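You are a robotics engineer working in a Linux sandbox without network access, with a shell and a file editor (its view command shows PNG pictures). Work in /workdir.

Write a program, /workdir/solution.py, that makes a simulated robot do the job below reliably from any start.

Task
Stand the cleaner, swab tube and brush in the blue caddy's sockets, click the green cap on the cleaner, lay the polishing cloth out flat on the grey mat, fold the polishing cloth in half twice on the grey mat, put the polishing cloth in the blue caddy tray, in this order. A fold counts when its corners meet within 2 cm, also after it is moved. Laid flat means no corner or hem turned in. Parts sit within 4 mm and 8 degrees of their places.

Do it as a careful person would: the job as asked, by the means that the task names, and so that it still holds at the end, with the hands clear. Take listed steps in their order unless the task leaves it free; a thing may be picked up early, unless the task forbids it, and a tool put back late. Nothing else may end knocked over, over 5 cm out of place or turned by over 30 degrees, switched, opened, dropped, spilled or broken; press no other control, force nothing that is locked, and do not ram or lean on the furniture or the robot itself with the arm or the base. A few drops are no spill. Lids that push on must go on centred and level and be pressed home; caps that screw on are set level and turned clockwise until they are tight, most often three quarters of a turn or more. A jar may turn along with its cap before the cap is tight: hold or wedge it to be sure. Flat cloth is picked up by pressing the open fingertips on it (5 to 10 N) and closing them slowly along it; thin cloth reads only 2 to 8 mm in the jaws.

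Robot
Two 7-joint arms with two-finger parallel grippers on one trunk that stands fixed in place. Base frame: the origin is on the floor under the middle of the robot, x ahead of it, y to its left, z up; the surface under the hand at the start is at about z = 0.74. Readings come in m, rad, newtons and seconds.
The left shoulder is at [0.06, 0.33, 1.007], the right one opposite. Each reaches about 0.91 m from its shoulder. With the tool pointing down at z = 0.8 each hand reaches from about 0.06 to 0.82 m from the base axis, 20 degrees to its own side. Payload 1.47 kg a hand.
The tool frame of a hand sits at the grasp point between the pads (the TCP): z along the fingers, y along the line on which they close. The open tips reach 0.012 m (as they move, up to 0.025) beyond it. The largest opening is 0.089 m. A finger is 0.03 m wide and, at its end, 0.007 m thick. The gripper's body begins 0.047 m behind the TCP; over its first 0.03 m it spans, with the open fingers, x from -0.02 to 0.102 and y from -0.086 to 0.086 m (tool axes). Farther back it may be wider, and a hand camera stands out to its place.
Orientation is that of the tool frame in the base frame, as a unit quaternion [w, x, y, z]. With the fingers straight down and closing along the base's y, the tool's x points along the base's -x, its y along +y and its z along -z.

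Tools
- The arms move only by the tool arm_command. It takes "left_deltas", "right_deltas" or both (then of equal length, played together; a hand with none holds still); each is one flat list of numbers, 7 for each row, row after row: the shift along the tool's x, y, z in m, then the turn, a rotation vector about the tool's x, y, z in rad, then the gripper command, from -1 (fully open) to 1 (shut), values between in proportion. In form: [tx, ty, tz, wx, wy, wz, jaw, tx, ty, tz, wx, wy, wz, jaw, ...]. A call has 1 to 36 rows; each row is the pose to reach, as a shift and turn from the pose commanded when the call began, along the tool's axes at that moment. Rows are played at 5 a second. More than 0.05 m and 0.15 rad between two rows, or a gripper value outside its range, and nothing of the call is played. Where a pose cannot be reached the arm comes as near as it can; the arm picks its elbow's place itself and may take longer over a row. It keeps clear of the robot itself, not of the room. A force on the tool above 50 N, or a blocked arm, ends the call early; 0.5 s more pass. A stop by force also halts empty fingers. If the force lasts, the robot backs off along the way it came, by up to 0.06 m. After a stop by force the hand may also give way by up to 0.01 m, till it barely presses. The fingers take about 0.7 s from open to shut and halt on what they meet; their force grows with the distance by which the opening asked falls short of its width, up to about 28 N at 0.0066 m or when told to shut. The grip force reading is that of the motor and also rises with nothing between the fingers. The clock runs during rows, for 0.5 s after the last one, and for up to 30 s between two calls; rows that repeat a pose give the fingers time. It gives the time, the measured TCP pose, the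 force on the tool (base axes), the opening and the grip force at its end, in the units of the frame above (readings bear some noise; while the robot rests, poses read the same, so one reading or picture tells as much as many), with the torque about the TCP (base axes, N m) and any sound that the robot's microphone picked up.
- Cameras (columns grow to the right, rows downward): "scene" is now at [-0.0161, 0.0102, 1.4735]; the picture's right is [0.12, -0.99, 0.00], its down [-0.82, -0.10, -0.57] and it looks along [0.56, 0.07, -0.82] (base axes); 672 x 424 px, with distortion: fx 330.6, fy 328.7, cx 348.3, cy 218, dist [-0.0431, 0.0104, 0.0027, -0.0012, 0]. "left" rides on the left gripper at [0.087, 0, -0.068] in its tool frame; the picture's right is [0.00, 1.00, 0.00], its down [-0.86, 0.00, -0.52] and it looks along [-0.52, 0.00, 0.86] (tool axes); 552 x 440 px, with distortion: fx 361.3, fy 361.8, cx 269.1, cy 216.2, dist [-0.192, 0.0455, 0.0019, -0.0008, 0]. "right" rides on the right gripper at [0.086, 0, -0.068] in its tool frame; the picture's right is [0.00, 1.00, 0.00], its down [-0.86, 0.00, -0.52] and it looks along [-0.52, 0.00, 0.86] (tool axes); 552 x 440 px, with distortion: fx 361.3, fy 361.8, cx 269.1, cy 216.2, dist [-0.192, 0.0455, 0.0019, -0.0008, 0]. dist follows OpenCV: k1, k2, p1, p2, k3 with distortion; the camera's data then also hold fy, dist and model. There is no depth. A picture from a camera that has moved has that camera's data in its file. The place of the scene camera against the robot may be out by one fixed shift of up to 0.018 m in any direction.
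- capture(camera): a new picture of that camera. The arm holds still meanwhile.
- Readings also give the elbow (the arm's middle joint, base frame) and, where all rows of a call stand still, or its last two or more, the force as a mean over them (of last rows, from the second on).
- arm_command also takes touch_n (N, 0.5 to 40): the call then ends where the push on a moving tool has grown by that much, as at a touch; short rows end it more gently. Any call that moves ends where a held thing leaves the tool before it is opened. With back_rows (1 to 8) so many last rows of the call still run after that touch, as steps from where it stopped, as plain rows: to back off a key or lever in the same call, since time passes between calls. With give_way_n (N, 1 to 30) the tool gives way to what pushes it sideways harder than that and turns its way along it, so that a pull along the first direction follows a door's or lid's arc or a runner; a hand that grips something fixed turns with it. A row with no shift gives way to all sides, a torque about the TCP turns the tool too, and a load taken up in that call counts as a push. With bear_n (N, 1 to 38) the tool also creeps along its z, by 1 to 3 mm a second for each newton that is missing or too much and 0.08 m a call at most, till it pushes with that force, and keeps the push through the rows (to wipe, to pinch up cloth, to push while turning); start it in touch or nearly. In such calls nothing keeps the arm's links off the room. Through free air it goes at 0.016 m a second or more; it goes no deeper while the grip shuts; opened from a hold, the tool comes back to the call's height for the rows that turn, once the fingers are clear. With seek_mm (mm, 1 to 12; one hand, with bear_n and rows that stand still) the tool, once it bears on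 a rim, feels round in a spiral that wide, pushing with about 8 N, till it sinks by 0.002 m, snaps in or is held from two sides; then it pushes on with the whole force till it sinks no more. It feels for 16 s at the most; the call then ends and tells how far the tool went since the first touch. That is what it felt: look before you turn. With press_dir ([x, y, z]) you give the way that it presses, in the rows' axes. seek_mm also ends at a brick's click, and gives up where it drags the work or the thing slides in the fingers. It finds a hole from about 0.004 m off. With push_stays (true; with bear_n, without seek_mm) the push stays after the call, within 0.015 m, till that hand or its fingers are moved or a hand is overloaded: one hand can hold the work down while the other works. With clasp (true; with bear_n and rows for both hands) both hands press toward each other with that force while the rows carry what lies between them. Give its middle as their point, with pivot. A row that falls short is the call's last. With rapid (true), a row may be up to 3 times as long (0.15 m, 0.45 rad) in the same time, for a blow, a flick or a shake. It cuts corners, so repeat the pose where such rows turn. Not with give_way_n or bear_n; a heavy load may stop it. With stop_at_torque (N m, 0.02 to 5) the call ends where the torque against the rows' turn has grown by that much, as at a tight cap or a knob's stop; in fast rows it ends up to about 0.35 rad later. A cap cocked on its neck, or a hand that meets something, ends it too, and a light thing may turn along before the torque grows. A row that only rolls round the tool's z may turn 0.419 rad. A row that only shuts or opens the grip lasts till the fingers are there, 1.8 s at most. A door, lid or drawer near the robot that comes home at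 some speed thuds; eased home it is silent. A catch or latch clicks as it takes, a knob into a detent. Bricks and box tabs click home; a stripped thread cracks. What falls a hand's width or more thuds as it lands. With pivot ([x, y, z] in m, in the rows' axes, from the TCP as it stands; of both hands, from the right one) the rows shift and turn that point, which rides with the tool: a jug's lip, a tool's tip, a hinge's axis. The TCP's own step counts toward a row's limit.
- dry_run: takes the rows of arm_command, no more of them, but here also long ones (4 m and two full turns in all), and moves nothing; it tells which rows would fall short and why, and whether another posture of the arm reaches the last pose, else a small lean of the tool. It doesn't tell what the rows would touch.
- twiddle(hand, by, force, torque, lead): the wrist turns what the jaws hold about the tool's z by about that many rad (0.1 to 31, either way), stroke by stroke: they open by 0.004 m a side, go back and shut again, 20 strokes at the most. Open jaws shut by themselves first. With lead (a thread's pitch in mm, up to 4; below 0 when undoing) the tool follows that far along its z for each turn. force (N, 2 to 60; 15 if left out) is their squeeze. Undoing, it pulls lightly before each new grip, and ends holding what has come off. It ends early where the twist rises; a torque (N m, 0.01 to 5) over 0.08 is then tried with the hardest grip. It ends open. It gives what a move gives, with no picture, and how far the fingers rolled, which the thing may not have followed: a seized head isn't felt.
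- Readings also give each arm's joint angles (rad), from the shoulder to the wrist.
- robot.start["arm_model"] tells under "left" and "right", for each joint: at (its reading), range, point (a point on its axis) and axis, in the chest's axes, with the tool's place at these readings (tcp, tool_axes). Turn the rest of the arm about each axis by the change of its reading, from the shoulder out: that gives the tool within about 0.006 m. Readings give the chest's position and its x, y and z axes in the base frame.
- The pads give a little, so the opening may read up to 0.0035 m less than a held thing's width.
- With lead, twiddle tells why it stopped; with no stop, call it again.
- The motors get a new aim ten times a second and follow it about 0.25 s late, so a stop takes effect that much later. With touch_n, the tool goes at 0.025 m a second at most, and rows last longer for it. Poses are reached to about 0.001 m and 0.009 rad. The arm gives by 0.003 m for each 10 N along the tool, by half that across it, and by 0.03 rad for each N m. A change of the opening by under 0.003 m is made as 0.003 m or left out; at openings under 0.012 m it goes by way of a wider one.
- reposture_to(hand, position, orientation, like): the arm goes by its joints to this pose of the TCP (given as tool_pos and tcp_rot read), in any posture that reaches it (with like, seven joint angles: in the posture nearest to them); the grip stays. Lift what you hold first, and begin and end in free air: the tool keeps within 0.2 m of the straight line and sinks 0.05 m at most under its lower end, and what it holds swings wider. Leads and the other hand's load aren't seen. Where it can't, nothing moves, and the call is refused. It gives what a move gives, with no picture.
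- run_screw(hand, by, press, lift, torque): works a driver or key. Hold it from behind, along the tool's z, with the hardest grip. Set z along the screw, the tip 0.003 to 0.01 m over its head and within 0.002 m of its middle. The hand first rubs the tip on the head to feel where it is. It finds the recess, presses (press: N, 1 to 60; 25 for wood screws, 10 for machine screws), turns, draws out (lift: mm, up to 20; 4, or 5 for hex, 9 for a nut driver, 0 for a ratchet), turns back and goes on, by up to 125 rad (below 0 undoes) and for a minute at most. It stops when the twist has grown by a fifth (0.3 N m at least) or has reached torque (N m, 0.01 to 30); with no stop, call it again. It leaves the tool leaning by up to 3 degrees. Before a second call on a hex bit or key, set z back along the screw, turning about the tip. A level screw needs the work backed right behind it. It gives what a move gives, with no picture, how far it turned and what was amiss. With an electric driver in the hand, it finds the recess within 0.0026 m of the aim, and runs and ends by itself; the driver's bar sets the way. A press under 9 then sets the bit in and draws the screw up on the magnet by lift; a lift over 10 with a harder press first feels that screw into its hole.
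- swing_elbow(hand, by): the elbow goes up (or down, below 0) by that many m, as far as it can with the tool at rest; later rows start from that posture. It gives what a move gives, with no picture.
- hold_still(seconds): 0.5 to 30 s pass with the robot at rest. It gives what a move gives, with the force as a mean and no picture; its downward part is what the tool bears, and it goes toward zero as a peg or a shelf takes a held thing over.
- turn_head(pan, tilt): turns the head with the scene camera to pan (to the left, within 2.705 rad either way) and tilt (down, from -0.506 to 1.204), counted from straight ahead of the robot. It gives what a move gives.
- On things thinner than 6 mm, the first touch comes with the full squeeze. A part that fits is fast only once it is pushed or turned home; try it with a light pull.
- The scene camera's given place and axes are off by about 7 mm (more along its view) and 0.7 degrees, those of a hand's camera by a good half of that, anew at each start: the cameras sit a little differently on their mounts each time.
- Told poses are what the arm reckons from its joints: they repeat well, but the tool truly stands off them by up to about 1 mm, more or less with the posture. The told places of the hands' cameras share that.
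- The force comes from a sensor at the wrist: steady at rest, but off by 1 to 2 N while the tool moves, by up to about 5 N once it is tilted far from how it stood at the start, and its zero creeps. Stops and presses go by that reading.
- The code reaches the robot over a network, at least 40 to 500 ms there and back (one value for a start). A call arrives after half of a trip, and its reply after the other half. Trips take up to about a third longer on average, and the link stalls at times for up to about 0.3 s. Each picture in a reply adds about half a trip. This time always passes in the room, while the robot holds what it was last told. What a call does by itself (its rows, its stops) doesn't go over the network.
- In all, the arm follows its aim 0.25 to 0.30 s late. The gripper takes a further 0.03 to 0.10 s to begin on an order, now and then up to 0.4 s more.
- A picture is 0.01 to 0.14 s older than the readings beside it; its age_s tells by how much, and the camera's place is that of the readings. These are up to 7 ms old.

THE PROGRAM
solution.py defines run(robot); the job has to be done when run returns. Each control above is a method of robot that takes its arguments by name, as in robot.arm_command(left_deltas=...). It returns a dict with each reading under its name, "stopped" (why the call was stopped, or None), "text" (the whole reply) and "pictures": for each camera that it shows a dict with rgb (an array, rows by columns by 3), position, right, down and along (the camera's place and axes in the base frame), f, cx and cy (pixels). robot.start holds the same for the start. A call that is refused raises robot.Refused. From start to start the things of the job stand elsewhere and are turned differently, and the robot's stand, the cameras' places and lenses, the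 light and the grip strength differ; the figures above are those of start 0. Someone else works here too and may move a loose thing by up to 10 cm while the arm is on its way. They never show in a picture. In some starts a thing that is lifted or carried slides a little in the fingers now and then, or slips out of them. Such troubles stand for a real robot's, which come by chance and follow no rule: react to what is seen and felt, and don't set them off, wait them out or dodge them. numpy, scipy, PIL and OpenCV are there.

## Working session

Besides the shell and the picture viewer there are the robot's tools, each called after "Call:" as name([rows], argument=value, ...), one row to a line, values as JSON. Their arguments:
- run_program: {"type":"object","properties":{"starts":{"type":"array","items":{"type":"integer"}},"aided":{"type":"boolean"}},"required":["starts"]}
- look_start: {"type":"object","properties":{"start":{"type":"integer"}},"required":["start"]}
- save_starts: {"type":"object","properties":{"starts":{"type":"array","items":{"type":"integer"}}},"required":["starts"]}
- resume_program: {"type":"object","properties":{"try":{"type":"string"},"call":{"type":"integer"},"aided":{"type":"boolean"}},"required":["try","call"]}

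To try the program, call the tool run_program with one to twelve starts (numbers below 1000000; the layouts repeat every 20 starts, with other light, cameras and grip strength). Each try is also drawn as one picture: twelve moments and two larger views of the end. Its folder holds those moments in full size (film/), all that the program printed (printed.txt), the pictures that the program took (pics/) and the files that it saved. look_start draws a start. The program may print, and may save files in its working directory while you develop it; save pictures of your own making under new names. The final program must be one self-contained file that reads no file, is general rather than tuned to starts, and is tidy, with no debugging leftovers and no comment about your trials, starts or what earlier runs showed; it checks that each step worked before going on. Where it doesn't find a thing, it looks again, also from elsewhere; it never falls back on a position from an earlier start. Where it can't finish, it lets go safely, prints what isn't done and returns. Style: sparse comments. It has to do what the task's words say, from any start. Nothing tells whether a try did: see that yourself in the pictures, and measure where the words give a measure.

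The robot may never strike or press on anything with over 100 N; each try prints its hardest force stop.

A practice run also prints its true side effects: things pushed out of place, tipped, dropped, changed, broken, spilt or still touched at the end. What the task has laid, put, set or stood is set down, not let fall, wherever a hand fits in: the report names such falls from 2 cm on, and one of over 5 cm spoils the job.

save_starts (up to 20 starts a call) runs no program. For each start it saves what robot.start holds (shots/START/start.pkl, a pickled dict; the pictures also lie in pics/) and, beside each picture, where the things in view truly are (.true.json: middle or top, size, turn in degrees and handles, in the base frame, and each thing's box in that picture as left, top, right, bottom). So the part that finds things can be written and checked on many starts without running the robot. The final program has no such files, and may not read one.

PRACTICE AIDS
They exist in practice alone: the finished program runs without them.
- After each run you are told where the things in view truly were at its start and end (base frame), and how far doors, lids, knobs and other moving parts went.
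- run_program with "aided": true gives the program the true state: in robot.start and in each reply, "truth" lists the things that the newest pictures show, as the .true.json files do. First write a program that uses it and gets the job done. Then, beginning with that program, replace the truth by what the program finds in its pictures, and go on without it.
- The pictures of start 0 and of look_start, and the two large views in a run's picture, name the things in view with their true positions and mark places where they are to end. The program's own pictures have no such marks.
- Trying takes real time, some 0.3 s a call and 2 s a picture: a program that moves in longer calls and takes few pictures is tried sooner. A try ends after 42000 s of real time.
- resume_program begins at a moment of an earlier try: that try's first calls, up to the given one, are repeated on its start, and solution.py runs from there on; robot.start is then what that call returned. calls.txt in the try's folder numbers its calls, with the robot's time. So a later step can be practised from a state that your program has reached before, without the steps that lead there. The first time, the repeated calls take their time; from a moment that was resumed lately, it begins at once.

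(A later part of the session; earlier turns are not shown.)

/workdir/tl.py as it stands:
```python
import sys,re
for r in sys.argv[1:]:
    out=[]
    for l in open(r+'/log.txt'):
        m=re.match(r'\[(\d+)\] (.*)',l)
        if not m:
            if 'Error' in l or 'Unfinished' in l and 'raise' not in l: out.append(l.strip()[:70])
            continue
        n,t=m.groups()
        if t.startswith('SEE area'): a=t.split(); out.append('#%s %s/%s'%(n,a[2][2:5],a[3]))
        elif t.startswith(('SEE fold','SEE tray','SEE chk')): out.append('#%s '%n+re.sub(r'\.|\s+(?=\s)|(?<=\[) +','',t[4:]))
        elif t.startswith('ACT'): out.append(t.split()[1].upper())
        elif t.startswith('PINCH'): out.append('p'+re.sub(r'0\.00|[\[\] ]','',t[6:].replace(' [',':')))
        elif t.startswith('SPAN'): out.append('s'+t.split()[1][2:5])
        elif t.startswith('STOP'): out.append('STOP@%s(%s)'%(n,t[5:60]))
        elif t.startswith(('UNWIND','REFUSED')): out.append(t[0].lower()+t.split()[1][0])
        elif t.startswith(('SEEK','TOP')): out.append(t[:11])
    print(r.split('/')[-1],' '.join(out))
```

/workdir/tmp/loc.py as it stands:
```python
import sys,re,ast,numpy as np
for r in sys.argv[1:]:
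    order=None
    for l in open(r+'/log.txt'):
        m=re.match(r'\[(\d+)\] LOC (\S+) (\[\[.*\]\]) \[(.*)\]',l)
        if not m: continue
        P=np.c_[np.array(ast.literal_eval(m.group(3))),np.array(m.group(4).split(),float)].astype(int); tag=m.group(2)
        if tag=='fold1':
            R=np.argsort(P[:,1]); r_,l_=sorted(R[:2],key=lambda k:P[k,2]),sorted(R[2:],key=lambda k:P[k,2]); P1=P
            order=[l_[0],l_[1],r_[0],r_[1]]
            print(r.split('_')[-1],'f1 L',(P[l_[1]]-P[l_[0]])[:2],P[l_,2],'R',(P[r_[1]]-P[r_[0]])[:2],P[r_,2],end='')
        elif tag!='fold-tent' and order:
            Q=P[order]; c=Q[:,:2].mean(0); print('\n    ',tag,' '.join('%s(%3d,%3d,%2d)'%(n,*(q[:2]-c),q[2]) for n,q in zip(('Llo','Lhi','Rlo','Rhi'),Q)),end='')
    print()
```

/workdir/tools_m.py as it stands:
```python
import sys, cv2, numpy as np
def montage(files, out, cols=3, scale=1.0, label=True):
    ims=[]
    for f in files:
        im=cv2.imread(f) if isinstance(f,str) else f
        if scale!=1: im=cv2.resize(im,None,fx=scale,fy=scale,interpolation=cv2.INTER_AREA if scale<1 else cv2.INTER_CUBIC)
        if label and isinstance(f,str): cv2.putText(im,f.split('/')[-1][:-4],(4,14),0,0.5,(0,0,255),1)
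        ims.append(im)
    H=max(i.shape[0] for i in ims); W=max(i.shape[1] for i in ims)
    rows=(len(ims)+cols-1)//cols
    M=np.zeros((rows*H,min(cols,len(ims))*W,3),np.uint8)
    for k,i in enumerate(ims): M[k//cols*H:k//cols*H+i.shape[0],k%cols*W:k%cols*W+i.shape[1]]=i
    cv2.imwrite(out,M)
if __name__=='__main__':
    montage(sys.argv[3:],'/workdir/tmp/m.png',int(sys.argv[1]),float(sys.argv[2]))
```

```bash
cd /workdir && ls runs | tail -15 && python tl.py runs/041_* | cut -c1-260 && python tmp/loc.py runs/041_* | cut -c1-200
```

```text
038_start118
039_start118
040_start118
041_start122
041_start123
041_start124
041_start125
041_start128
041_start129
041_start130
041_start132
041_start133
041_start137
041_start140
041_start147
041_start122 ul #111 022/0.25 OPEN p0:24 p0:24 s258 #128 051/0.6 HEM p0:0.0,24 #134 052/0.61 HEM p0:24,24 s230 #144 071/0.8 WIPE #152 086/0.98 WIPE #158 087/0.99 SHIFT #163 087/1.0 p0:24,24 s245 #175 fold1 G15 150x302 a443 c9 p0:45 #182 fold-tent G15 170x270 a
041_start123 ur SEEK -0.001 #112 022/0.26 OPEN p0:24 p0:29 s225 #129 048/0.56 HEM p0:24,24 s262 ur #141 073/0.84 WIPE #147 086/0.97 p0:24,24 s249 #159 fold1 G8 150x302 a442 c6 p0:35 #166 fold-tent G7 168x273 a381 c5 phem:35 pmid:35 pend:35 #179 fold2 G23 152x1
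041_start124 ur SEEK -0.000 SEEK -0.000 #112 021/0.25 OPEN p0:35 p0:12 s233 #129 038/0.45 OPEN p0:23 p0:23 s234 #146 079/0.91 WIPE #154 084/0.96 WIPE STOP@154(plough None) #156 084/0.96 HEM p0:23,23 s251 ur #168 073/0.84 WIPE #174 087/1.0 p0:23,23 s250 #186 fo
041_start125 ur #111 024/0.29 OPEN p0:23 p0:23 s234 #128 049/0.58 HEM p0:23,23 s230 #138 070/0.82 WIPE ur #148 082/0.95 SMOOTH #157 085/0.98 SHIFT ur #164 086/1.0 p0:23,23 s240 #176 fold1 G9 150x297 a442 c5 p0:43 #183 fold-tent G9 173x272 a382 c4 phem:39 pmid:
041_start128 TOP 0.00099 #124 024/0.28 OPEN p0:28 p0:28 s239 #141 052/0.61 HEM p0:24,24 s255 #151 073/0.85 WIPE ur #159 086/0.98 p0:28,24 s238 #171 fold1 G21 148x297 a433 c3 p0:24 #178 fold-tent G21 167x284 a386 c5 phem:0.0112 pmid:24 #187 fold2 G248 157x248 a
041_start129 ur ul SEEK 9.9999 SEEK -0.000 #114 022/0.26 OPEN p0:23 p0:23 s234 #131 047/0.55 OPEN p0:23 p0:2 s245 ur #150 043/0.51 OPEN p0:86 p0:27 s243 #169 030/0.36 OPEN p0:23 p0:86 s253 #186 044/0.51 HEM p0:23,23 s262 ur #198 072/0.84 WIPE #204 086/0.99 p0:
041_start130 #109 024/0.28 OPEN p0:25 p0:22 s252 ur #128 052/0.62 HEM p0:25,25 s256 #138 072/0.83 WIPE #144 086/0.97 p0:25,25 s250 #156 fold1 G6 149x298 a442 c5 p0:4 #163 fold-tent G5 167x267 a377 c4 phem:47 pmid:4 pend:4 #176 fold2 G19 152x156 a228 c13 pshut:
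041_start132 SEEK -0.001 #110 023/0.28 OPEN ul p0:24 p0:2 s230 #129 047/0.57 HEM p0:24,84 s292 #141 026/0.31 OPEN p0:28 p0:24 s234 #158 061/0.71 HEM p0:24,24 s251 ur #170 070/0.8 WIPE #176 086/0.99 p0:24,24 s244 #188 fold1 G20 150x300 a437 c8 p0:41 #195 fold-t
041_start133 ul SEEK -0.002 SEEK 0.0 [- #115 025/0.3 OPEN p0:22 p0:3 s245 #132 048/0.57 HEM p0:22,22 s205 #142 070/0.81 WIPE #148 083/0.97 SMOOTH #157 085/0.99 SHIFT ul #164 085/0.98 p0:22,22 s246 #176 fold1 G6 149x299 a438 c4 p0:41 #183 fold-tent G5 168x262 a
041_start137 ur #113 022/0.26 OPEN ul p0:23 p0:29 s254 #132 050/0.59 HEM p0:23,23 s261 #142 069/0.79 WIPE #148 077/0.9 WIPE #154 086/0.99 SHIFT ur #161 087/0.99 p0:23,23 s243 #173 fold1 G6 150x299 a444 c5 p0:4 #180 fold-tent G6 169x267 a381 c6 phem:36 pmid:4 p
041_start140 ul SEEK -0.000 #112 023/0.27 OPEN p0:32 p0:18 s226 #129 040/0.47 OPEN p0:24 p0:35 s286 #146 053/0.61 HEM p0:24,07 #152 054/0.62 HEM p0:24,24 s189 #162 067/0.77 WIPE #168 071/0.81 WIPE #176 084/0.97 SMOOTH STOP@176(press None) STOP@176(press None) 
041_start147 ul ur SEEK -0.000 #114 023/0.26 OPEN p0:23 p0:23 s245 #131 049/0.58 OPEN p0:23 p0:33 s222 #148 029/0.36 OPEN p0:23 p0:2 s265 ur #167 071/0.82 WIPE #175 064/0.74 HEM p0:26,23 s253 #185 071/0.81 WIPE #191 084/0.97 p0:23,23 s241 #203 fold1 G9 150x297
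start122 f1 L [ 0 -7] [ 1 14] R [-4 -3] [1 2]
     fold2 Llo(  3,  6, 3) Lhi(  4, -2,19) Rlo(  2,  2, 2) Rhi(-11, -6, 1)
     tray Llo(  0,  5, 9) Lhi(  5, -2,23) Rlo(  1,  3, 7) Rhi( -8, -6, 5)
start123 f1 L [-1  4] [1 2] R [-4  7] [1 2]
     fold2 Llo(  6,  9, 3) Lhi( -6, -2, 1) Rlo(  3,  4, 1) Rhi( -3,-11, 1)
     tray Llo(  6, 10, 4) Lhi( -6, -6, 1) Rlo(  3,  6, 1) Rhi( -3,-10, 1)start123 f1 L [1 1] [1 4] R [-1 10] [1 4]
     fold2 Llo(  0,  4, 3) Lhi( -1, -3, 9) Rlo(  3,  4, 1) Rhi( -2, -5, 1)
     tray Llo(  3, 12, 8) Lhi(-12,-30,14) Rlo(  6, 12, 7) Rhi(  3,  6, 6)
start124 f1 L [-3 -3] [1 7] R [-1 -3] [1 2]
     fold2 Llo(  2,  5, 2) Lhi(  0,  0, 8) Rlo(  2,  3, 1) Rhi( -5, -8, 1)
     tray Llo(  1,  2, 7) Lhi(  0, -1,12) Rlo(  1,  1, 6) Rhi( -3, -3, 5)
start125 f1 L [-2  5] [1 2] R [-5  7] [1 3]
     fold2 Llo(  4,  3, 2) Lhi( -2,  1, 4) Rlo(  0,  1, 1) Rhi( -3, -7, 1)
     tray Llo(  2,  1, 8) Lhi(  0,  0, 9) Rlo(  0,  1, 6) Rhi( -1, -3, 5)
start128 f1 L [ 0 -3] [6 7] R [21  2] [1 4]
     fold2 Llo(  9,125, 7) Lhi(  2,110, 7) Rlo(-13,-121, 1) Rhi(  0,-113, 4)start128 f1 L [-6 -6] [1 9] R [-2 -5] [1 2]
     fold2 Llo(  6,  8, 3) Lhi( -7, -4, 9) Rlo( 10,  8, 2) Rhi( -9,-13, 4)
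     tray Llo(  6,  9, 5) Lhi( -6, -6,10) Rlo( 10,  9, 4) Rhi( -9,-11, 4)start128 f1 L [ 7 -1] [1 2] R [22 28] [1 3]start128 f1 L [-3  4] [3 5] R [-2  8] [1 2]
     fold2 Llo(  5,  5, 4) Lhi( -5,  0, 7) Rlo(  2,  2, 4) Rhi( -2, -8, 4)
     tray Llo(  7,  8,14) Lhi(-14,-15, 5) Rlo(  6,  7,11) Rhi(  1,  0,10)
start129 f1 L [8 5] [2 4] R [-1 -2] [1 3]
     fold2 Llo( -1, -2, 5) Lhi(  6,  5, 4) Rlo(  2,  5, 1) Rhi( -7, -7, 1)
     tray Llo(  0, -4,10) Lhi(  4,  4,10) Rlo(  1,  4, 5) Rhi( -5, -4, 5)
start130 f1 L [-1  1] [1 3] R [-1  6] [1 2]
     fold2 Llo(  3,  7, 3) Lhi( -4,  0, 6) Rlo(  2,  2, 2) Rhi( -1,-10, 1)
     tray Llo(  1,  3, 9) Lhi( -1,  0,12) Rlo(  0,  2, 7) Rhi(  0, -5, 5)
start132 f1 L [ 9 -3] [ 1 19] R [-2  1] [1 3]
     fold2 Llo( -2,  6, 3) Lhi(  3,  0,24) Rlo(  2,  4, 1) Rhi( -3,-10, 1)
     tray Llo( -1,  4, 7) Lhi(  1,  0,23) Rlo(  2,  5, 6) Rhi( -2,-10, 5)
start133 f1 L [ 0 -1] [1 3] R [-3  3] [3 7]
     fold2 Llo(  5,  7,10) Lhi( -4, -2, 6) Rlo(  3,  1, 1) Rhi( -4, -6, 1)
     tray Llo(  1,  4,16) Lhi( -1, -1,15) Rlo(  1,  0, 5) Rhi( -2, -3, 5)
start137 f1 L [-2  0] [1 2] R [-4  4] [1 2]
     fold2 Llo(  1,  6, 3) Lhi( -3, -1, 4) Rlo(  2,  3, 2) Rhi( -1, -7, 1)
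     tray Llo( -1,  3, 8) Lhi( -2, -3, 9) Rlo(  1,  3, 6) Rhi(  1, -3, 5)
start140 f1 L [-2  0] [1 8] R [-4  2] [1 1]
     fold2 Llo(  2,  5, 3) Lhi( -3,  0,15) Rlo(  3,  2, 2) Rhi( -2, -7, 3)
     tray Llo(  0,  2, 9) Lhi( -1, -1,22) Rlo(  1,  1, 7) Rhi(  0, -1, 7)
start147 f1 L [-1  0] [1 4] R [-2  9] [1 3]
     fold2 Llo( -4,  4, 3) Lhi( -8, -4, 5) Rlo( -4,  2, 1) Rhi( 16, -2, 1)
     tray Llo( -1,  2, 7) Lhi( -1, -2,12) Rlo(  0,  0, 6) Rhi(  4,  0, 5)
```

```bash
cd /workdir && python tl.py runs/041_* && cat tl.py tmp/loc.py && ls runs/041_start122 && cat runs/041_start122/printed.txt | head -30
```

```text
041_start122 ul #111 022/0.25 OPEN p0:24 p0:24 s258 #128 051/0.6 HEM p0:0.0,24 #134 052/0.61 HEM p0:24,24 s230 #144 071/0.8 WIPE #152 086/0.98 WIPE #158 087/0.99 SHIFT #163 087/1.0 p0:24,24 s245 #175 fold1 G15 150x302 a443 c9 p0:45 #182 fold-tent G15 170x270 a382 c10 phem:35 pmid:4 pend:35 ul #197 fold2 G24 157x157 a229 c21 pshut:45 pscoop:4 pin:4 #207 tray G23 154x156 a224 c18
041_start123 ur SEEK -0.001 #112 022/0.26 OPEN p0:24 p0:29 s225 #129 048/0.56 HEM p0:24,24 s262 ur #141 073/0.84 WIPE #147 086/0.97 p0:24,24 s249 #159 fold1 G8 150x302 a442 c6 p0:35 #166 fold-tent G7 168x273 a381 c5 phem:35 pmid:35 pend:35 #179 fold2 G23 152x161 a229 c20 pshut:24 pscoop:24 #188 tray G23 153x166 a235 c24 REDO p0:32 p0:35 s216 #205 040/0.46 HEM p0:32,24 s236 #215 028/0.32 OPEN p0:35 p0:19 s250 ur ul #238 033/0.38 OPEN p0:77 p0:35 s243 #255 044/0.52 OPEN p0:19 p0:24 s270 ur #274 063/0.72 HEM ul p0:0.0109,24 s236 #286 072/0.82 WIPE #292 086/0.98 SMOOTH ur #303 087/1.0 SHIFT #308 087/0.98 HEM p0:24,24 s247 #318 072/0.84 WIPE #324 074/0.86 WIPE #330 075/0.85 HEM p0:32,32 s253 #340 063/0.74 OPEN p0:24 p0:67 s222 ul #361 030/0.35 OPEN p0:19 p0:24 s247 ur #380 057/0.67 HEM ul p0:24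,24 s256 #392 072/0.83 WIPE ur #400 074/0.84 WIPE ul #408 085/0.97 SMOOTH #417 087/0.99 SHIFT #422 087/0.99 ul p0:29,24 s243 #436 fold1 G10 148x301 a438 c3 p0:4 #443 fold-tent G10 171x276 a387 c4 phem:35 pmid:45 pend:4 ul #458 fold2 G12 151x156 a226 c9 pshut:4 pscoop:35 pin:4 #468 tray G48 154x166 a232 c49 REDO p0:19 #475 023/0.28 p0:29 p0:24 s245 #494 042/0.49
041_start124 ur SEEK -0.000 SEEK -0.000 #112 021/0.25 OPEN p0:35 p0:12 s233 #129 038/0.45 OPEN p0:23 p0:23 s234 #146 079/0.91 WIPE #154 084/0.96 WIPE STOP@154(plough None) #156 084/0.96 HEM p0:23,23 s251 ur #168 073/0.84 WIPE #174 087/1.0 p0:23,23 s250 #186 fold1 G7 149x301 a441 c6 p0:41 #193 fold-tent G7 171x271 a380 c6 phem:35 pmid:41 pend:41 #206 fold2 G16 149x156 a226 c8 pshut:41 pscoop:35 pin:41 #216 tray G8 149x155 a224 c9
041_start125 ur #111 024/0.29 OPEN p0:23 p0:23 s234 #128 049/0.58 HEM p0:23,23 s230 #138 070/0.82 WIPE ur #148 082/0.95 SMOOTH #157 085/0.98 SHIFT ur #164 086/1.0 p0:23,23 s240 #176 fold1 G9 150x297 a442 c5 p0:43 #183 fold-tent G9 173x272 a382 c4 phem:39 pmid:39 pend:39 #196 fold2 G14 152x155 a226 c13 pshut:43 pscoop:43 pin:43 #206 tray G7 151x152 a224 c5
041_start128 TOP 0.00099 #124 024/0.28 OPEN p0:28 p0:28 s239 #141 052/0.61 HEM p0:24,24 s255 #151 073/0.85 WIPE ur #159 086/0.98 p0:28,24 s238 #171 fold1 G21 148x297 a433 c3 p0:24 #178 fold-tent G21 167x284 a386 c5 phem:0.0112 pmid:24 #187 fold2 G248 157x248 a339 c21 REDO #189 033/0.4 HEM p1:41,32 s243 #201 026/0.3 OPEN p0:24 p0:36 s243 #220 023/0.27 OPEN p0:2 p0:24 s236 ur #239 040/0.47 HEM p0:24,13 s257 #249 069/0.8 WIPE #257 085/0.98 WIPE #263 086/1.0 p0:24,24 s244 #275 fold1 G12 148x301 a432 c12 p0:76 #282 fold-tent G12 161x270 a378 c13 phem:41 pmid:36 pend:36 ul #297 fold2 G29 149x163 a231 c21 pshut:24 pscoop:2 #306 tray G29 150x165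 a233 c24 REDO p0:24 p0:0.0104 s241 #323 042/0.49 HEM p0:24,24 s261 #333 071/0.81 WIPE ur #341 086/0.97 ul p0:24,2 s230 #355 fold1 G36 143x300 a402 c5 REDO #357 040/0.47 HEM p0:24,0.0 #363 038/0.45 HEM p0:28,32 s251 #373 040/0.47 OPEN p0:24 p0:24 s233 #390 078/0.9 WIPE #398 083/0.96 SMOOTH #407 085/0.98 SHIFT #412 086/0.98 p0:24,24 s244 #424 fold1 G8 149x299 a434 c5 p0:43 #431 fold-tent G8 166x265 a375 c4 phem:41 pmid:41 pend:41 ul #446 fold2 G16 151x156 a227 c15 pshut:43 pscoop:41 pin:41 #456 tray G32 158x159 a233 c33 REDO p0:2 #463 021/0.25 p0:2 p0:24 s207 #480 042/0.5
041_start129 ur ul SEEK 9.9999 SEEK -0.000 #114 022/0.26 OPEN p0:23 p0:23 s234 #131 047/0.55 OPEN p0:23 p0:2 s245 ur #150 043/0.51 OPEN p0:86 p0:27 s243 #169 030/0.36 OPEN p0:23 p0:86 s253 #186 044/0.51 HEM p0:23,23 s262 ur #198 072/0.84 WIPE #204 086/0.99 p0:23,23 s245 #216 fold1 G10 151x301 a441 c12 ul p0:39 #225 fold-tent G9 173x276 a384 c12 phem:35 pmid:39 pend:39 #238 fold2 G19 151x156 a225 c20 pshut:39 pscoop:39 pin:43 #248 tray G14 151x154 a223 c12
041_start130 #109 024/0.28 OPEN p0:25 p0:22 s252 ur #128 052/0.62 HEM p0:25,25 s256 #138 072/0.83 WIPE #144 086/0.97 p0:25,25 s250 #156 fold1 G6 149x298 a442 c5 p0:4 #163 fold-tent G5 167x267 a377 c4 phem:47 pmid:4 pend:4 #176 fold2 G19 152x156 a228 c13 pshut:43 pscoop:43 pin:43 #186 tray G10 150x152 a225 c7
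041_start132 SEEK -0.001 #110 023/0.28 OPEN ul p0:24 p0:2 s230 #129 047/0.57 HEM p0:24,84 s292 #141 026/0.31 OPEN p0:28 p0:24 s234 #158 061/0.71 HEM p0:24,24 s251 ur #170 070/0.8 WIPE #176 086/0.99 p0:24,24 s244 #188 fold1 G20 150x300 a437 c8 p0:41 #195 fold-tent G21 169x267 a378 c4 phem:43 pmid:41 pend:41 #208 fold2 G26 152x155 a227 c8 pshut:43 pscoop:43 pin:43 #218 tray G21 151x154 a224 c6
041_start133 ul SEEK -0.002 SEEK 0.0 [- #115 025/0.3 OPEN p0:22 p0:3 s245 #132 048/0.57 HEM p0:22,22 s205 #142 070/0.81 WIPE #148 083/0.97 SMOOTH #157 085/0.99 SHIFT ul #164 085/0.98 p0:22,22 s246 #176 fold1 G6 149x299 a438 c4 p0:41 #183 fold-tent G5 168x262 a374 c4 phem:37 pmid:41 pend:41 ul #198 fold2 G19 150x158 a227 c17 pshut:41 pscoop:41 pin:41 #208 tray G14 150x154 a224 c11
041_start137 ur #113 022/0.26 OPEN ul p0:23 p0:29 s254 #132 050/0.59 HEM p0:23,23 s261 #142 069/0.79 WIPE #148 077/0.9 WIPE #154 086/0.99 SHIFT ur #161 087/0.99 p0:23,23 s243 #173 fold1 G6 150x299 a444 c5 p0:4 #180 fold-tent G6 169x267 a381 c6 phem:36 pmid:4 pend:4 #193 fold2 G14 152x154 a226 c12 pshut:4 pscoop:4 pin:4 #203 tray G8 151x153 a224 c8
041_start140 ul SEEK -0.000 #112 023/0.27 OPEN p0:32 p0:18 s226 #129 040/0.47 OPEN p0:24 p0:35 s286 #146 053/0.61 HEM p0:24,07 #152 054/0.62 HEM p0:24,24 s189 #162 067/0.77 WIPE #168 071/0.81 WIPE #176 084/0.97 SMOOTH STOP@176(press None) STOP@176(press None) #178 084/0.97 HEM p0:24,24 s255 #188 073/0.84 WIPE #194 086/0.97 p0:24,24 s241 #206 fold1 G7 150x300 a442 c4 ul p0:38 #215 fold-tent G9 169x262 a377 c3 phem:56 pmid:38 pend:38 #228 fold2 G15 152x155 a229 c12 pshut:46 pscoop:46 pin:46 #238 tray G16 152x152 a227 c5
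041_start147 ul ur SEEK -0.000 #114 023/0.26 OPEN p0:23 p0:23 s245 #131 049/0.58 OPEN p0:23 p0:33 s222 #148 029/0.36 OPEN p0:23 p0:2 s265 ur #167 071/0.82 WIPE #175 064/0.74 HEM p0:26,23 s253 #185 071/0.81 WIPE #191 084/0.97 p0:23,23 s241 #203 fold1 G9 150x297 a436 c3 p0:43 #210 fold-tent G9 171x270 a380 c4 phem:36 pmid:36 pend:36 #223 fold2 G25 149x152 a220 c13 pshut:4 pscoop:4 pin:4 #233 tray G9 150x150 a221 c4
import sys,re
for r in sys.argv[1:]:
    out=[]
    for l in open(r+'/log.txt'):
        m=re.match(r'\[(\d+)\] (.*)',l)
        if not m:
            if 'Error' in l or 'Unfinished' in l and 'raise' not in l: out.append(l.strip()[:70])
            continue
        n,t=m.groups()
        if t.startswith('SEE area'): a=t.split(); out.append('#%s %s/%s'%(n,a[2][2:5],a[3]))
        elif t.startswith(('SEE fold','SEE tray','SEE chk')): out.append('#%s '%n+re.sub(r'\.|\s+(?=\s)|(?<=\[) +','',t[4:]))
        elif t.startswith('ACT'): out.append(t.split()[1].upper())
        elif t.startswith('PINCH'): out.append('p'+re.sub(r'0\.00|[\[\] ]','',t[6:].replace(' [',':')))
        elif t.startswith('SPAN'): out.append('s'+t.split()[1][2:5])
        elif t.startswith('STOP'): out.append('STOP@%s(%s)'%(n,t[5:60]))
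        elif t.startswith(('UNWIND','REFUSED')): out.append(t[0].lower()+t.split()[1][0])
        elif t.startswith(('SEEK','TOP')): out.append(t[:11])
    print(r.split('/')[-1],' '.join(out))
import sys,re,ast,numpy as np
for r in sys.argv[1:]:
    order=None
    for l in open(r+'/log.txt'):
        m=re.match(r'\[(\d+)\] LOC (\S+) (\[\[.*\]\]) \[(.*)\]',l)
        if not m: continue
        P=np.c_[np.array(ast.literal_eval(m.group(3))),np.array(m.group(4).split(),float)].astype(int); tag=m.group(2)
        if tag=='fold1':
            R=np.argsort(P[:,1]); r_,l_=sorted(R[:2],key=lambda k:P[k,2]),sorted(R[2:],key=lambda k:P[k,2]); P1=P
            order=[l_[0],l_[1],r_[0],r_[1]]
            print(r.split('_')[-1],'f1 L',(P[l_[1]]-P[l_[0]])[:2],P[l_,2],'R',(P[r_[1]]-P[r_[0]])[:2],P[r_,2],end='')
        elif tag!='fold-tent' and order:
            Q=P[order]; c=Q[:,:2].mean(0); print('\n    ',tag,' '.join('%s(%3d,%3d,%2d)'%(n,*(q[:2]-c),q[2]) for n,q in zip(('Llo','Lhi','Rlo','Rhi'),Q)),end='')
    print()
calls.txt
film
film.png
log.txt
pics
printed.txt
solution.py
v003_left.pkl
v007_right.pkl
v009_right.pkl
v011_right.pkl
v013_right.pkl
v015_left.pkl
v017_left.pkl
v019_left.pkl
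v021_left.pkl
v023_right.pkl
v027_right.pkl
v029_right.pkl
v031_right.pkl
v034_right.pkl
v037_right.pkl
v043_right.pkl
v049_right.pkl
v052_right.pkl
v055_right.pkl
v061_right.pkl
v067_right.pkl
v070_right.pkl
v073_right.pkl
v079_right.pkl
v085_right.pkl
v088_right.pkl
v091_right.pkl
v097_right.pkl
v107_right.pkl
v109_right.pkl
v111_left.pkl
v118_right.pkl
v128_left.pkl
v134_left.pkl
v144_left.pkl
v150_left.pkl
v152_left.pkl
v158_left.pkl
v163_left.pkl
v165_left.pkl
v175_left.pkl
v182_left.pkl
v197_left.pkl
v199_right.pkl
v207_right.pkl
```

```bash
cd /workdir && python tmp/loc.py runs/034_* | cut -c1-120 | grep -v tray; python tl.py runs/034_* | grep -o 'start[0-9]*\|p0:[0-9.]* #[0-9]* fold-tent[^R]*fold2 G[0-9]* [0-9x]* a[0-9]* c[0-9]*' | paste -sd' ' | sed 's/ start/\nstart/g' | cut -c1-250; grep -n "def take_ridge" -A22 tmp/src_034/e_fold.py
```

```text
start112 f1 L [-4 -4] [1 2] R [-3  0] [1 8]
     fold2 Llo( -1, 13, 3) Lhi(-11,  3, 2) Rlo( -1, 11, 1) Rhi( 13,-28, 5)
     fold2p Llo( -1, 14, 3) Lhi( -9,  1, 4) Rlo( -1, 12, 1) Rhi( 13,-27, 5)
start113 f1 L [-4  0] [1 3] R [-2  0] [2 4]
     fold2 Llo( -3,105, 1) Lhi( -6,105, 3) Rlo(  6,-106, 3) Rhi(  3,-104, 3)start113 f1 L [5 4] [1 1] R [5 7] [ 1 17]
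     fold2 Llo(  2, 87, 1) Lhi( 13, 99, 1) Rlo( -9,-96, 1) Rhi( -6,-91,17)
start114 f1 L [-1  2] [1 3] R [-3  4] [4 8]
     fold2 Llo(  1,  2, 5) Lhi( -2, -1,11) Rlo(  2,  4, 1) Rhi( -1, -5, 1)
     fold2p Llo(  1,  3, 5) Lhi( -3, -1, 9) Rlo(  3,  4, 1) Rhi( -1, -6, 1)
start115 f1 L [ 1 -2] [1 6] R [-2  7] [1 2]
     fold2 Llo(  3,  5, 4) Lhi( -1,  0, 8) Rlo(  0,  2, 4) Rhi( -2, -6, 2)
     fold2p Llo(  3,  6, 4) Lhi(  0, -2, 9) Rlo(  0,  3, 4) Rhi( -2, -7, 2)
start116 f1 L [ 0 -2] [1 3] R [-3  6] [ 1 12]
     fold2 Llo(  1,  8, 3) Lhi(  0,  4, 6) Rlo(  0, -1, 2) Rhi( -1,-11, 1)
     fold2p Llo(  1,  8, 3) Lhi(  0,  4, 5) Rlo(  0, -1, 2) Rhi( -1,-11, 1)
start117 f1 L [1 3] [1 1] R [-1  4] [1 3]
     fold2 Llo( -1, 14, 1) Lhi(  3, 19, 1) Rlo(  0,-11, 2) Rhi( -1,-21, 1)
     fold2p Llo( -2, 11, 1) Lhi(  3, 19, 1) Rlo(  1,-11, 2) Rhi( -2,-20, 1)start117 f1 L [-2  1] [1 2] R [-8  4] [1 6]
     fold2 Llo( -3,  3, 1) Lhi( -8, -3, 1) Rlo( 11,  7, 4) Rhi(  0, -6, 1)
     fold2p Llo( -3,  3, 1) Lhi( -8, -3, 1) Rlo( 11,  7, 3) Rhi(  0, -7, 1)
start118 f1 L [-1  0] [1 3] R [-3 10] [1 7]
     fold2 Llo(  3,  5, 5) Lhi( -1, -2, 6) Rlo(  0,  3, 3) Rhi( -3, -6, 1)
     fold2p Llo(  3,  5, 5) Lhi( -1, -3, 6) Rlo(  0,  3, 3) Rhi( -3, -6, 1)
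start119 f1 L [0 0] [1 3] R [-4  7] [1 2]
     fold2 Llo(  2,  6, 3) Lhi( -2, -3, 6) Rlo(  0,  3, 2) Rhi( -1, -6, 1)
     fold2p Llo(  3,  6, 3) Lhi( -4, -2, 6) Rlo(  1,  3, 2) Rhi( -1, -6, 1)
start120 f1 L [ -2 -14] [1 2] R [ 15 -11] [1 5]
     fold2 Llo(  0, 12, 1) Lhi(-10, -9, 2) Rlo( 10,  9, 1) Rhi(  1,-12, 1)
     fold2p Llo(  0, 11, 1) Lhi(-11, -8, 2) Rlo( 10,  9, 1) Rhi(  1,-11, 1)
start121 f1 L [0 1] [1 3] R [-3  7] [1 2]start121 f1 L [-1  4] [1 3] R [-3  8] [1 1]
     fold2 Llo(  3,  1, 5) Lhi( -2,  1, 6) Rlo(  1,  2, 4) Rhi( -2, -6, 2)
     fold2p Llo(  3,  2, 4) Lhi( -1,  2, 5) Rlo(  0,  2, 2) Rhi( -2, -6, 1)
start126 f1 L [-3 -6] [1 4] R [ 0 -2] [1 3]
     fold2 Llo(  3,  6, 5) Lhi( -1, -3, 8) Rlo(  1,  3, 1) Rhi( -3, -6, 1)
     fold2p Llo(  4,  6, 4) Lhi( -2, -3, 8) Rlo(  2,  3, 1) Rhi( -4, -6, 1)
start127 f1 L [1 1] [4 5] R [-4  5] [1 2]
     fold2 Llo(  0,  3, 9) Lhi( -1,  0,10) Rlo(  2,  1, 5) Rhi(  0, -6, 3)
     fold2p Llo( -1,  4, 7) Lhi( -2,  0, 8) Rlo(  3,  2, 4) Rhi(  0, -6, 3)
start112 p0:41 #208 fold-tent G7 169x270 a378 c6 phem:48 pmid:41 pend:36 #221 fold2 G45 144x155 a211 c18
start113 p0:43 #205 fold-tent G4 168x263 a377 c3 phem:43 pmid:0.0125 #214 fold2 G212 155x218 a324 c2 p0:43 #312 fold-tent G18 173x270 a381 c12 phem:43 pmid:0.0109 #321 fold2 G197 157x196 a282 c24
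start114 p0:41 #189 fold-tent G6 172x270 a379 c4 phem:36 pmid:41 pend:36 #202 fold2 G13 152x155 a228 c13
start115 p0:52 #177 fold-tent G7 168x270 a386 c4 phem:44 pmid:4 pend:4 #190 fold2 G13 150x155 a227 c11
start116 p0:4 #192 fold-tent G13 175x268 a379 c5 phem:35 pmid:4 pend:35 #205 fold2 G20 153x154 a226 c5
start117 p0:44 #188 fold-tent G5 172x267 a379 c3 phem:48 pmid:57 pend:53 #201 fold2 G41 153x168 a248 c9 p0:57 #279 fold-tent G10 172x277 a394 c4 phem:36 pmid:4 pend:4 #292 fold2 G22 157x158 a234 c23
start118 p0:4 #166 fold-tent G12 175x275 a383 c6 phem:36 pmid:4 pend:4 #179 fold2 G14 151x156 a227 c11
start119 p0:47 #175 fold-tent G7 174x275 a385 c5 phem:35 pmid:47 pend:45 #188 fold2 G14 154x158 a230 c16
start120 p0:2 #234 fold-tent G18 161x282 a395 c5 phem:0.0116 pmid:33 pend:33 ul #249 fold2 G28 158x168 a245 c27
start121 p0:55 #266 fold-tent G9 167x271 a382 c4 phem:47 pmid:43 pend:39 #279 fold2 G10 152x153 a224 c4
start126 p0:4 #243 fold-tent G7 174x277 a389 c9 phem:43 pmid:43 pend:4 #256 fold2 G14 152x158 a228 c13
start127 p0:4 #177 fold-tent G6 171x270 a380 c6 phem:4 pmid:44 pend:4 #190 fold2 G12 153x155 a227 c5
59:    def take_ridge(self, outline):
60-        """Crease the ridge at its open end, so that the layers lie close there, then pinch its middle."""
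61-        hand, tips, (_, out, yaw) = self.left, outline.quad(), self.middle_line(outline)
62-        end, middle = (tips[0] + tips[3]) / 2 + 0.018 * out, tips.mean(0)
63-
64-        def poses(xy, gaps, ups):
65-            return [hand.tips_at(lifted(xy, self.mat.z + up), yaw, gap) for gap, up in np.broadcast(gaps, ups)]
66-        self.bench.approach({hand: poses(end, 0.06, 0.0)[0]}, 0.015)
67-        hand.go(*poses(end, 0.06, 0.009), *poses(end, np.r_[np.linspace(0.054, 0, 10), 0, 0, 0], 0.007)); log('PINCH', 'hem', [hand.width])
68-        hand.go(*poses(end, 0.0, (0.03, 0.03, 0.025)), step=0.012)
69-        hand.go(*poses(end, (0.01, 0.02, 0.03, 0.04), 0.025), *poses(middle, 0.05, (0.025, 0.014)), step=0.02)
70-        hand.go(*poses(middle, np.r_[np.linspace(0.044, 0, 8), 0, 0, 0], 0.012))
71-        hand.go(hand.at(z=hand.position[2] + 0.03), step=0.015)
72-        hand.busy = True; log('PINCH', 'mid', [hand.width])
73-        return 0.003 < hand.width < 0.008
74-
75-    def fold_again(self, outline):
76-        """Hang the halved cloth from its ridge, lay it down and swing it round, the fold towards the tray."""
77-        taken = self.take_ridge(outline)
78-        if taken:
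79-            left, end, radius = 0.05, 0.12, 0.115
80-            here = self.take_up(self.left.pose[3] - self.mat.angle - 1.5 * np.pi)
81-            self.carry((*here, 0.165, self.swing), step=0.025)
```

```bash
cd /workdir && for r in runs/041_*; do echo $r; grep -n "SEE area\|LOC fold1" $r/log.txt | grep -B1 "LOC fold1" | sed -E 's/.*\[([0-9]+)\] SEE area [0-9.]+ ([0-9.]+) .* z (\[[^]]*\]).*/  flat \1 \2 \3/; s/.*LOC fold1/  f1/' | grep -v '^--' | cut -c1-150; done
```

```text
runs/041_start122
  flat 163 1.0 [ 1. 13.  3. 13.]
  f1 [[-104, -134], [-100, -131], [-101, 161], [-101, 154]] [ 2.  1.  1. 14.]
runs/041_start123
  flat 147 0.97 [ 8.  1.  1. 14.]
  f1 [[-87, -137], [-91, -130], [-96, 163], [-95, 159]] [1. 2. 2. 1.]
  flat 422 0.99 [ 1. 18.  4.  1.]
  f1 [[-89, -137], [-95, 159], [-94, 160], [-90, -127]] [1. 1. 4. 4.]
runs/041_start124
  flat 174 1.0 [ 1. 11. 14.  5.]
  f1 [[-97, -131], [-96, -128], [-88, 165], [-91, 162]] [2. 1. 1. 7.]
runs/041_start125
  flat 164 1.0 [ 3. 10.  1.  1.]
  f1 [[-99, -129], [-97, 161], [-99, 166], [-104, -122]] [1. 1. 2. 3.]
runs/041_start128
  flat 159 0.98 [13.  1.  1.  1.]
  f1 [[-91, -134], [-70, -132], [-95, 158], [-95, 161]] [1. 4. 7. 6.]
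  flat 263 1.0 [ 1. 19.  8.  8.]
  f1 [[-93, -141], [-91, -136], [-88, 159], [-94, 153]] [2. 1. 1. 9.]
  flat 341 0.97 [16.  1.  1.  1.]
  f1 [[-96, -128], [-74, -100], [-87, 168], [-80, 167]] [1. 3. 1. 2.]
  flat 412 0.98 [4. 1. 1. 1.]
  f1 [[-91, -136], [-93, -128], [-100, 159], [-97, 155]] [1. 2. 5. 3.]
runs/041_start129
  flat 204 0.99 [1. 1. 8. 9.]
  f1 [[-99, -129], [-94, 160], [-86, 165], [-98, -127]] [3. 2. 4. 1.]
runs/041_start130
  flat 144 0.97 [11.  1.  1. 15.]
  f1 [[-94, -136], [-95, -130], [-94, 162], [-93, 161]] [1. 2. 3. 1.]
runs/041_start132
  flat 176 0.99 [ 3. 20.  1.  8.]
  f1 [[-100, 161], [-91, 158], [-102, -130], [-100, -131]] [ 1. 19.  3.  1.]
runs/041_start133
  flat 164 0.98 [1. 3. 1. 2.]
  f1 [[-90, -130], [-93, -127], [-91, 163], [-91, 164]] [3. 7. 3. 1.]
runs/041_start137
  flat 161 0.99 [1. 1. 1. 7.]
  f1 [[-94, -135], [-98, -131], [-99, 159], [-97, 159]] [1. 2. 2. 1.]
runs/041_start140
  flat 194 0.97 [12.  1.  6. 16.]
  f1 [[-90, -132], [-94, -130], [-103, 158], [-101, 158]] [1. 1. 8. 1.]
runs/041_start147
  flat 191 0.97 [ 4.  1.  5. 17.]
  f1 [[-99, 160], [-93, -123], [-91, -132], [-98, 160]] [4. 3. 1. 1.]
```

```bash
cd /workdir && ls -t exp | head -20; cat exp/pts.py | cut -c1-200 | tail -40; cat exp/g2.py | cut -c1-220; cat exp/rs.py | cut -c1-200
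```

```text
h3.py
h2.py
h1.py
pts.py
g3.py
g2.py
g1.py
rs.py
e_cloth_v3.py
e22.py
f3.py
e21.py
f2.py
e_cloth_v2.py
e20.py
e19.py
e_cloth_v1.py
e18.py
items.py
e17.py
PTS = {
  100: ((0.5203, 0.0404, 0.7397, 0.0024), [-0.0002, 0.0008, -0.0009, -0.0037, -0.0027, -0.0044], [0.0008, 0.0003, -0.0019, -0.0017, 0.0041, 0.0049], -0.219, (0.5507, -0.2618, 0.0)),
  101: ((0.5202, -0.0091, 0.74, 0.0012), [-0.0032, -0.0034, 0.0039, -0.0021, 0.0003, 0.0019], [0.0004, 0.0002, 0.0057, 0.0021, -0.0012, 0.0007], -0.219, (0.5466, -0.3049, 0.0262)),
  102: ((0.5194, 0.1401, 0.7402, -0.0012), [0.0004, 0.0002, -0.0079, 0.0053, 0.0019, -0.0032], [0.0012, -0.0005, 0.0021, -0.0014, 0.0056, 0.0045], -0.219, (0.5507, -0.1611, 0.0)),
  103: ((0.4702, -0.009, 0.7398, 0.0035), [-0.0002, -0.0007, -0.0005, 0.0062, -0.0008, -0.0105], [-0.0034, -0.0033, 0.0068, -0.0008, 0.0101, -0.0039], -0.2185, (0.5009, -0.3109, 0.0)),
  104: ((0.5212, 0.0391, 0.7404, -0.0044), [-0.0006, 0.0021, 0.0033, -0.0028, 0.0041, 0.007], [0.0042, -0.0038, -0.0116, -0.0006, -0.0072, 0.0029], -0.22, (0.5498, -0.2649, -0.0262)),
  105: ((0.4709, -0.0094, 0.7398, 0.0003), [0.0015, 0.0014, 0.0025, -0.0039, -0.0004, 0.0028], [-0.0006, -0.0007, -0.0041, -0.0078, 0.0066, -0.0016], -0.219, (0.5007, -0.3117, 0.0)),
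  106: ((0.5207, 0.0392, 0.74, 0.0047), [-0.0004, 0.0018, -0.0081, 0.001, -0.0019, -0.0049], [0.0059, 0.0035, 0.0029, -0.0056, 0.0033, -0.0086], -0.219, (0.5521, -0.2632, 0.0262)),
  107: ((0.5675, 0.0897, 0.7402, -0.0086), [0.0031, 0.0017, -0.004, -0.0047, -0.0078, 0.0117], [-0.0018, 0.0013, -0.0052, 0.0026, -0.004, 0.0101], -0.218, (0.5891, -0.2128, 0.0262)),
  108: ((0.5214, 0.0396, 0.7394, -0.0031), [-0.0016, -0.0008, -0.0056, -0.0051, -0.0006, -0.0031], [-0.0013, -0.0029, 0.0108, -0.0094, -0.0051, 0.0068], -0.219, (0.5511, -0.2599, 0.0)),
  109: ((0.5195, 0.0398, 0.7405, -0.0026), [-0.0007, 0.002, -0.0068, 0.0022, 0.0025, 0.0003], [-0.0017, 0.0028, 0.0036, -0.001, 0.0029, 0.0043], -0.219, (0.5437, -0.258, -0.0262)),
  110: ((0.5207, -0.0587, 0.74, 0.0018), [0.0035, -0.0044, 0.0071, -0.0024, 0.0029, -0.0023], [0.0009, 0.0003, -0.0051, -0.0058, 0.0071, -0.0044], -0.219, (0.5526, -0.3565, 0.0)),
  111: ((0.5187, 0.0907, 0.7399, 0.0024), [-0.0053, -0.0003, -0.0042, 0.0007, 0.0028, -0.0071], [0.0024, 0.0044, 0.0084, -0.0038, -0.0034, 0.0134], -0.218, (0.5458, -0.2096, 0.0262)),
}
def resumed(robot, mat, ml, mr, edge, caddy=None):
    j = Bench(robot); j.mat = Mat(*mat); j.left.mount, j.right.mount = np.array(ml), np.array(mr); j.edge = edge
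    c = Folding(j, Caddy(np.array(caddy[:2]), caddy[2])); c.where = j.mat.centre
    return c
def guarded(f):
    def run(robot):
        try: f(robot)
        except Exception:
            import traceback; log(traceback.format_exc())
    return run
def loc(c, tag, shot=True):
    if shot: c.bench.call('capture', camera='scene')
    C = np.array(TRUTH['polishing cloth']['own_corners']); log('LOC', tag, np.round(1000 * c.mat.local(C)).astype(int).tolist(), np.round(1000 * (C[:, 2] - 0.74)))
CLOSEUP = False
PTS.update({112: ((0.5706, -0.0592, 0.7413, 0.0069), [-0.0002, -0.0034, -0.0001, -0.0078, 0.0053, -0.0013], [0.0008, -0.0002, 0.0048, -0.002, 0.0001, 0.0031], -0.218, (0.6019, -0.3613, 0.0)), 113: ((0
def ridge(c, o, bias=0.003, h=0.07):
    hand, (fold, out, yaw) = c.left, c.middle_line(o)
    c.pinch({hand: hand.tips_at(lifted(fold - 0.017 * out + bias * perp(out), c.mat.z), yaw, 0.04)})
    hand.go(*[hand.at(z=c.mat.z + up) for up in (h, h, h - 0.008)], step=0.012); c.release()
    o = c.look(); log_fold(c, 'raise_ridge', o); return o
def regrip(c, o, hem=0.0, up=0.006, bias=0.003):
    hand, (_, out, yaw) = c.left, c.middle_line(o)
    P = lambda gap, z=up: hand.tips_at(lifted(o.quad().mean(0) - hem * out + bias * perp(out), c.mat.z + z), yaw, gap)
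    c.bench.approach({hand: P(0.06, 0)}, up + 0.008)
    hand.go(P(0.06, up + 0.002), *map(P, np.r_[np.linspace(0.054, 0, 10), 0, 0, 0]))
    hand.go(hand.at(z=hand.position[2] + 0.03), step=0.015); hand.busy = True; log('PINCH', 'mid', [hand.width])
    here = c.take_up(yaw - c.mat.angle - 1.5 * np.pi); c.carry((*here, 0.165, c.swing), step=0.025)
def straight(c, left=0.05, end=0.12, hang=0.14):
    c.comb(left, hang, (end - 0.15, left, 0.025, 0), (end - 0.03, left, 0.014, 0), (end, left, 0.012, 0)); loc(c, 'straight')
def pivot(c, left=0.05, end=0.12, radius=0.115, more=0.02):
    arc = [(end - radius * (1 - np.cos(t)), left - radius * np.sin(t), 0.012, -t) for t in np.linspace(0, np.pi / 2, 13)[1:]]
    c.carry(*arc, (end - radius, left - radius - more, 0.008, -np.pi / 2), step=0.02); c.where = c.mat.point(0, -0.02)[:2]
def fin(c):
    c.release(0.03); o = c.look(); log_fold(c, 'fold_again', o); return o
def begin(robot, s):
    c = resumed(robot, *PTS[s]); o = c.look(); log_fold(c, 'fold_once', o); return c, o
def side(c, aim, yaw=-0.2, d=0.11, slant=1.1):
    R = c.right; R.go(R.leaned(R.viewpoint(aim, d, yaw, slant))); R.look()
def regrip2(c, o, inset=0.018, up=0.004, lift=0.03, shots=True):
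    hand, (_, out, yaw) = c.left, c.middle_line(o); t = o.quad(); hem = (t[0] + t[3]) / 2 + inset * out; mid = t.mean(0)
    P = lambda xy, gap, z: hand.tips_at(lifted(xy, c.mat.z + z), yaw, gap)
    c.bench.approach({hand: P(hem, 0.06, 0)}, up + 0.008)
    hand.go(P(hem, 0.06, up + 0.002), *[P(hem, g, up) for g in np.r_[np.linspace(0.054, 0, 10), 0, 0, 0]]); log('PINCH', 'hem', [hand.width])
    if shots: side(c, lifted(mid, c.mat.z))
    hand.go(P(hem, 0, lift), P(hem, 0, lift), P(hem, 0, lift - 0.005), step=0.012)
    if shots: c.right.look()
    hand.go(*[P(hem, g, lift - 0.005) for g in (0.01, 0.02, 0.03, 0.04)], P(mid, 0.05, lift - 0.005), P(mid, 0.05, 0.014), step=0.02)
    if shots: c.right.look()
    hand.go(*[P(mid, g, 0.012) for g in np.r_[np.linspace(0.044, 0, 8), 0, 0, 0]])
    hand.go(hand.at(z=hand.position[2] + 0.03), step=0.015); hand.busy = True; log('PINCH', 'mid', [hand.width])
    if shots: c.right.look()
    here = c.take_up(yaw - c.mat.angle - 1.5 * np.pi); c.carry((*here, 0.165, c.swing), step=0.025)
    if shots: c.right.go(c.right.at(z=c.right.position[2] + 0.07)); c.right.look(); loc(c, 'hang', False); c.bench.park(c.right)
def leanlay(c, lean=0.55, run=0.025):
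    h = c.left; a, l = c.mat.local(h.tips); yaw = h.pose[3]
    P = lambda d, t, up, g=0.0: h.tips_at(c.mat.point(a, l - d, up), yaw, g, t * c.mat.left, 0.645)
    h.go(P(0.004, lean / 2, 0.009), P(0.008, lean, 0.009), P(run, lean, 0.009), step=0.01); loc(c, 'leaned'); log('PINCH', 'lean', h.pose[4:6])
    h.go(*[P(run, lean, 0.009 + 0.3 * g, g) for g in (0.005, 0.01, 0.015, 0.015)], P(run + 0.02, lean, 0.04, 0.015), step=0.015); h.busy = False
def pat(c, o, secs=20):
    t = o.quad(); inw = unit(o.centre - t[3]); h = c.left
    P = lambda d, up: h.tips_at(lifted(t[3] + d * inw, c.mat.z + up), nearest_turn(bearing(inw) + np.pi / 2, h.easy_yaw(t[3]), np.pi), 0.0, limit=0.645)
    c.bench.approach({h: P(0.035, 0)}, 0.03); h.go(P(0.028, 0.014), P(0.014, 0.008), step=0.006); h.grip([0.0] * 8, bear_n=5)
    c.bench.call('hold_still', seconds=secs); h.go(h.at(z=h.position[2] + 0.04))
    o = c.look(); log_fold(c, 'fold_again', o); return o
def resumed(robot, mat, ml, mr, edge, caddy=None):
    j = Bench(robot); j.mat = Mat(*mat); j.left.mount, j.right.mount = np.array(ml), np.array(mr); j.edge = edge
    c = Folding(j, Caddy(j.mat.point(0.033, -0.305)[:2] if caddy is None else np.array(caddy[:2]), 0.0 if caddy is None else caddy[2])); c.where = j.mat.centre
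    return c
S1 = ((0.5202, -0.0108, 0.7403, 0.0002), [-0.0003, 0.0024, -0.0015, 0.0017, 0.0006, 0.0034], [-0.0004, 0.0004, -0.001, -0.0046, -0.0046, -0.0018], -0.219, (0.5458, -0.3062, -0.026))
def guarded(f):
    def run(robot):
        try: f(robot)
        except Exception:
            import traceback; log(traceback.format_exc())
    return run
S16 = ((0.5199, 0.039, 0.74, 0.0011), [0.0003, -0.0029, 0.0039, -0.0069, -0.0025, 0.0029], [-0.0055, 0.0008, 0.0013, -0.0027, -0.0032, 0.0084], -0.219)
S9 = ((0.5208, 0.0394, 0.7392, 0.002), [-0.0021, -0.0026, 0.0115, -0.0003, -0.0049, -0.0022], [0.0011, -0.0028, -0.0008, -0.0033, 0.0062, 0.0074], -0.219)
S13 = ((0.5203, 0.1394, 0.7401, -0.0017), [-0.0014, -0.0019, -0.0041, 0.0009, -0.0061, 0.0031], [0.0012, -0.0004, 0.0044, 0.0001, -0.0056, -0.0028], -0.219)
S14 = ((0.5701, 0.0404, 0.74, 0.0047), [-0.0007, -0.0007, -0.0004, 0.0002, -0.0013, 0.0031], [0.0035, 0.0018, 0.0068, -0.0027, -0.0069, -0.0114], -0.219)
S12 = ((0.5692, -0.0585, 0.7399, -0.0023), [0.0017, -0.0007, 0.0059, -0.0036, -0.0004, -0.0028], [-0.0041, 0.0011, 0.0037, -0.0047, 0.0019, -0.0067], -0.218)
def from_log(run):
    import re
    L = open('/workdir/runs/%s/log.txt' % run).read(); m = re.search(r'MAT \[(.*?)\] (\S+) (\S+) \[(.*?)\] \[(.*?)\] (\S+)', L); f = lambda s: [round(float(v), 4) for v in s.split()]
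    c = re.findall(r'CADDY \[(.*?)\] (\S+)', L)[-1]
    return (tuple(f(' '.join(m.group(1, 2, 3)))), f(m.group(4)), f(m.group(5)), f(m.group(6))[0], tuple(f(' '.join(c))))
```

```bash
cd /workdir && python tv.py 3 0.13 0.0005 runs/041_start128/v171_left.pkl runs/041_start123/v179_left.pkl runs/041_start147/v223_left.pkl runs/041_start122/v197_left.pkl runs/041_start132/v208_left.pkl runs/041_start130/v176_left.pkl; cat tv.py
```

```text
import sys,glob,pickle,os
sys.path.insert(0,'/workdir/src')
from a_core import *
from tools_m import montage
def load(f):
    d=pickle.load(open(f,'rb')); run,name=os.path.split(f); n=int(name[1:4]); cam=name[5:-4]
    if 1:
        A=sorted(glob.glob(f'{run}/v*_{cam}.pkl')); B=sorted(glob.glob(f'{run}/pics/*_{cam}.png'))[-len(A):]; g=B[A.index(f)]
    d['pic']['rgb']=cv2.imread(g)[:,:,::-1].copy(); d['view']=View(d['pic'],d['mount']); return d
def topim(d,c=None,half=0.22,res=0.0015,mark=True,label=''):
    v=d['view']; t=d['truth'].get('polishing cloth')
    if c is None: c=t['centre'] if t else v.on_plane([276,200],0.74)
    n=int(2*half/res); a,b=np.meshgrid(np.arange(n),np.arange(n))
    im=v.sample(v.rgb,np.stack([c[0]+half-b*res,c[1]+half-a*res,np.full(a.shape,0.742)],-1))[:,:,::-1].copy()
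    if t and mark:
        for k,Q in enumerate(t['own_corners']):
            P=v.on_plane(v.project(Q),0.742); q=(int(round((c[1]+half-P[1])/res)),int(round((c[0]+half-P[0])/res)))
            cv2.circle(im,q,2,(0,0,255),1); cv2.putText(im,'%d:%d'%(k,round(1000*(Q[2]-0.74))),(q[0]+4,q[1]),0,0.35,(0,0,255),1)
    cv2.putText(im,label,(3,12),0,0.4,(255,0,0),1)
    return im
if __name__=='__main__':
    cols=int(sys.argv[1]); half=float(sys.argv[2]); res=float(sys.argv[3])
    montage([topim(load(f),None,half,res,label=f.split('start')[-1][:-4]) for f in sys.argv[4:]],'/workdir/tmp/m.png',cols)
```

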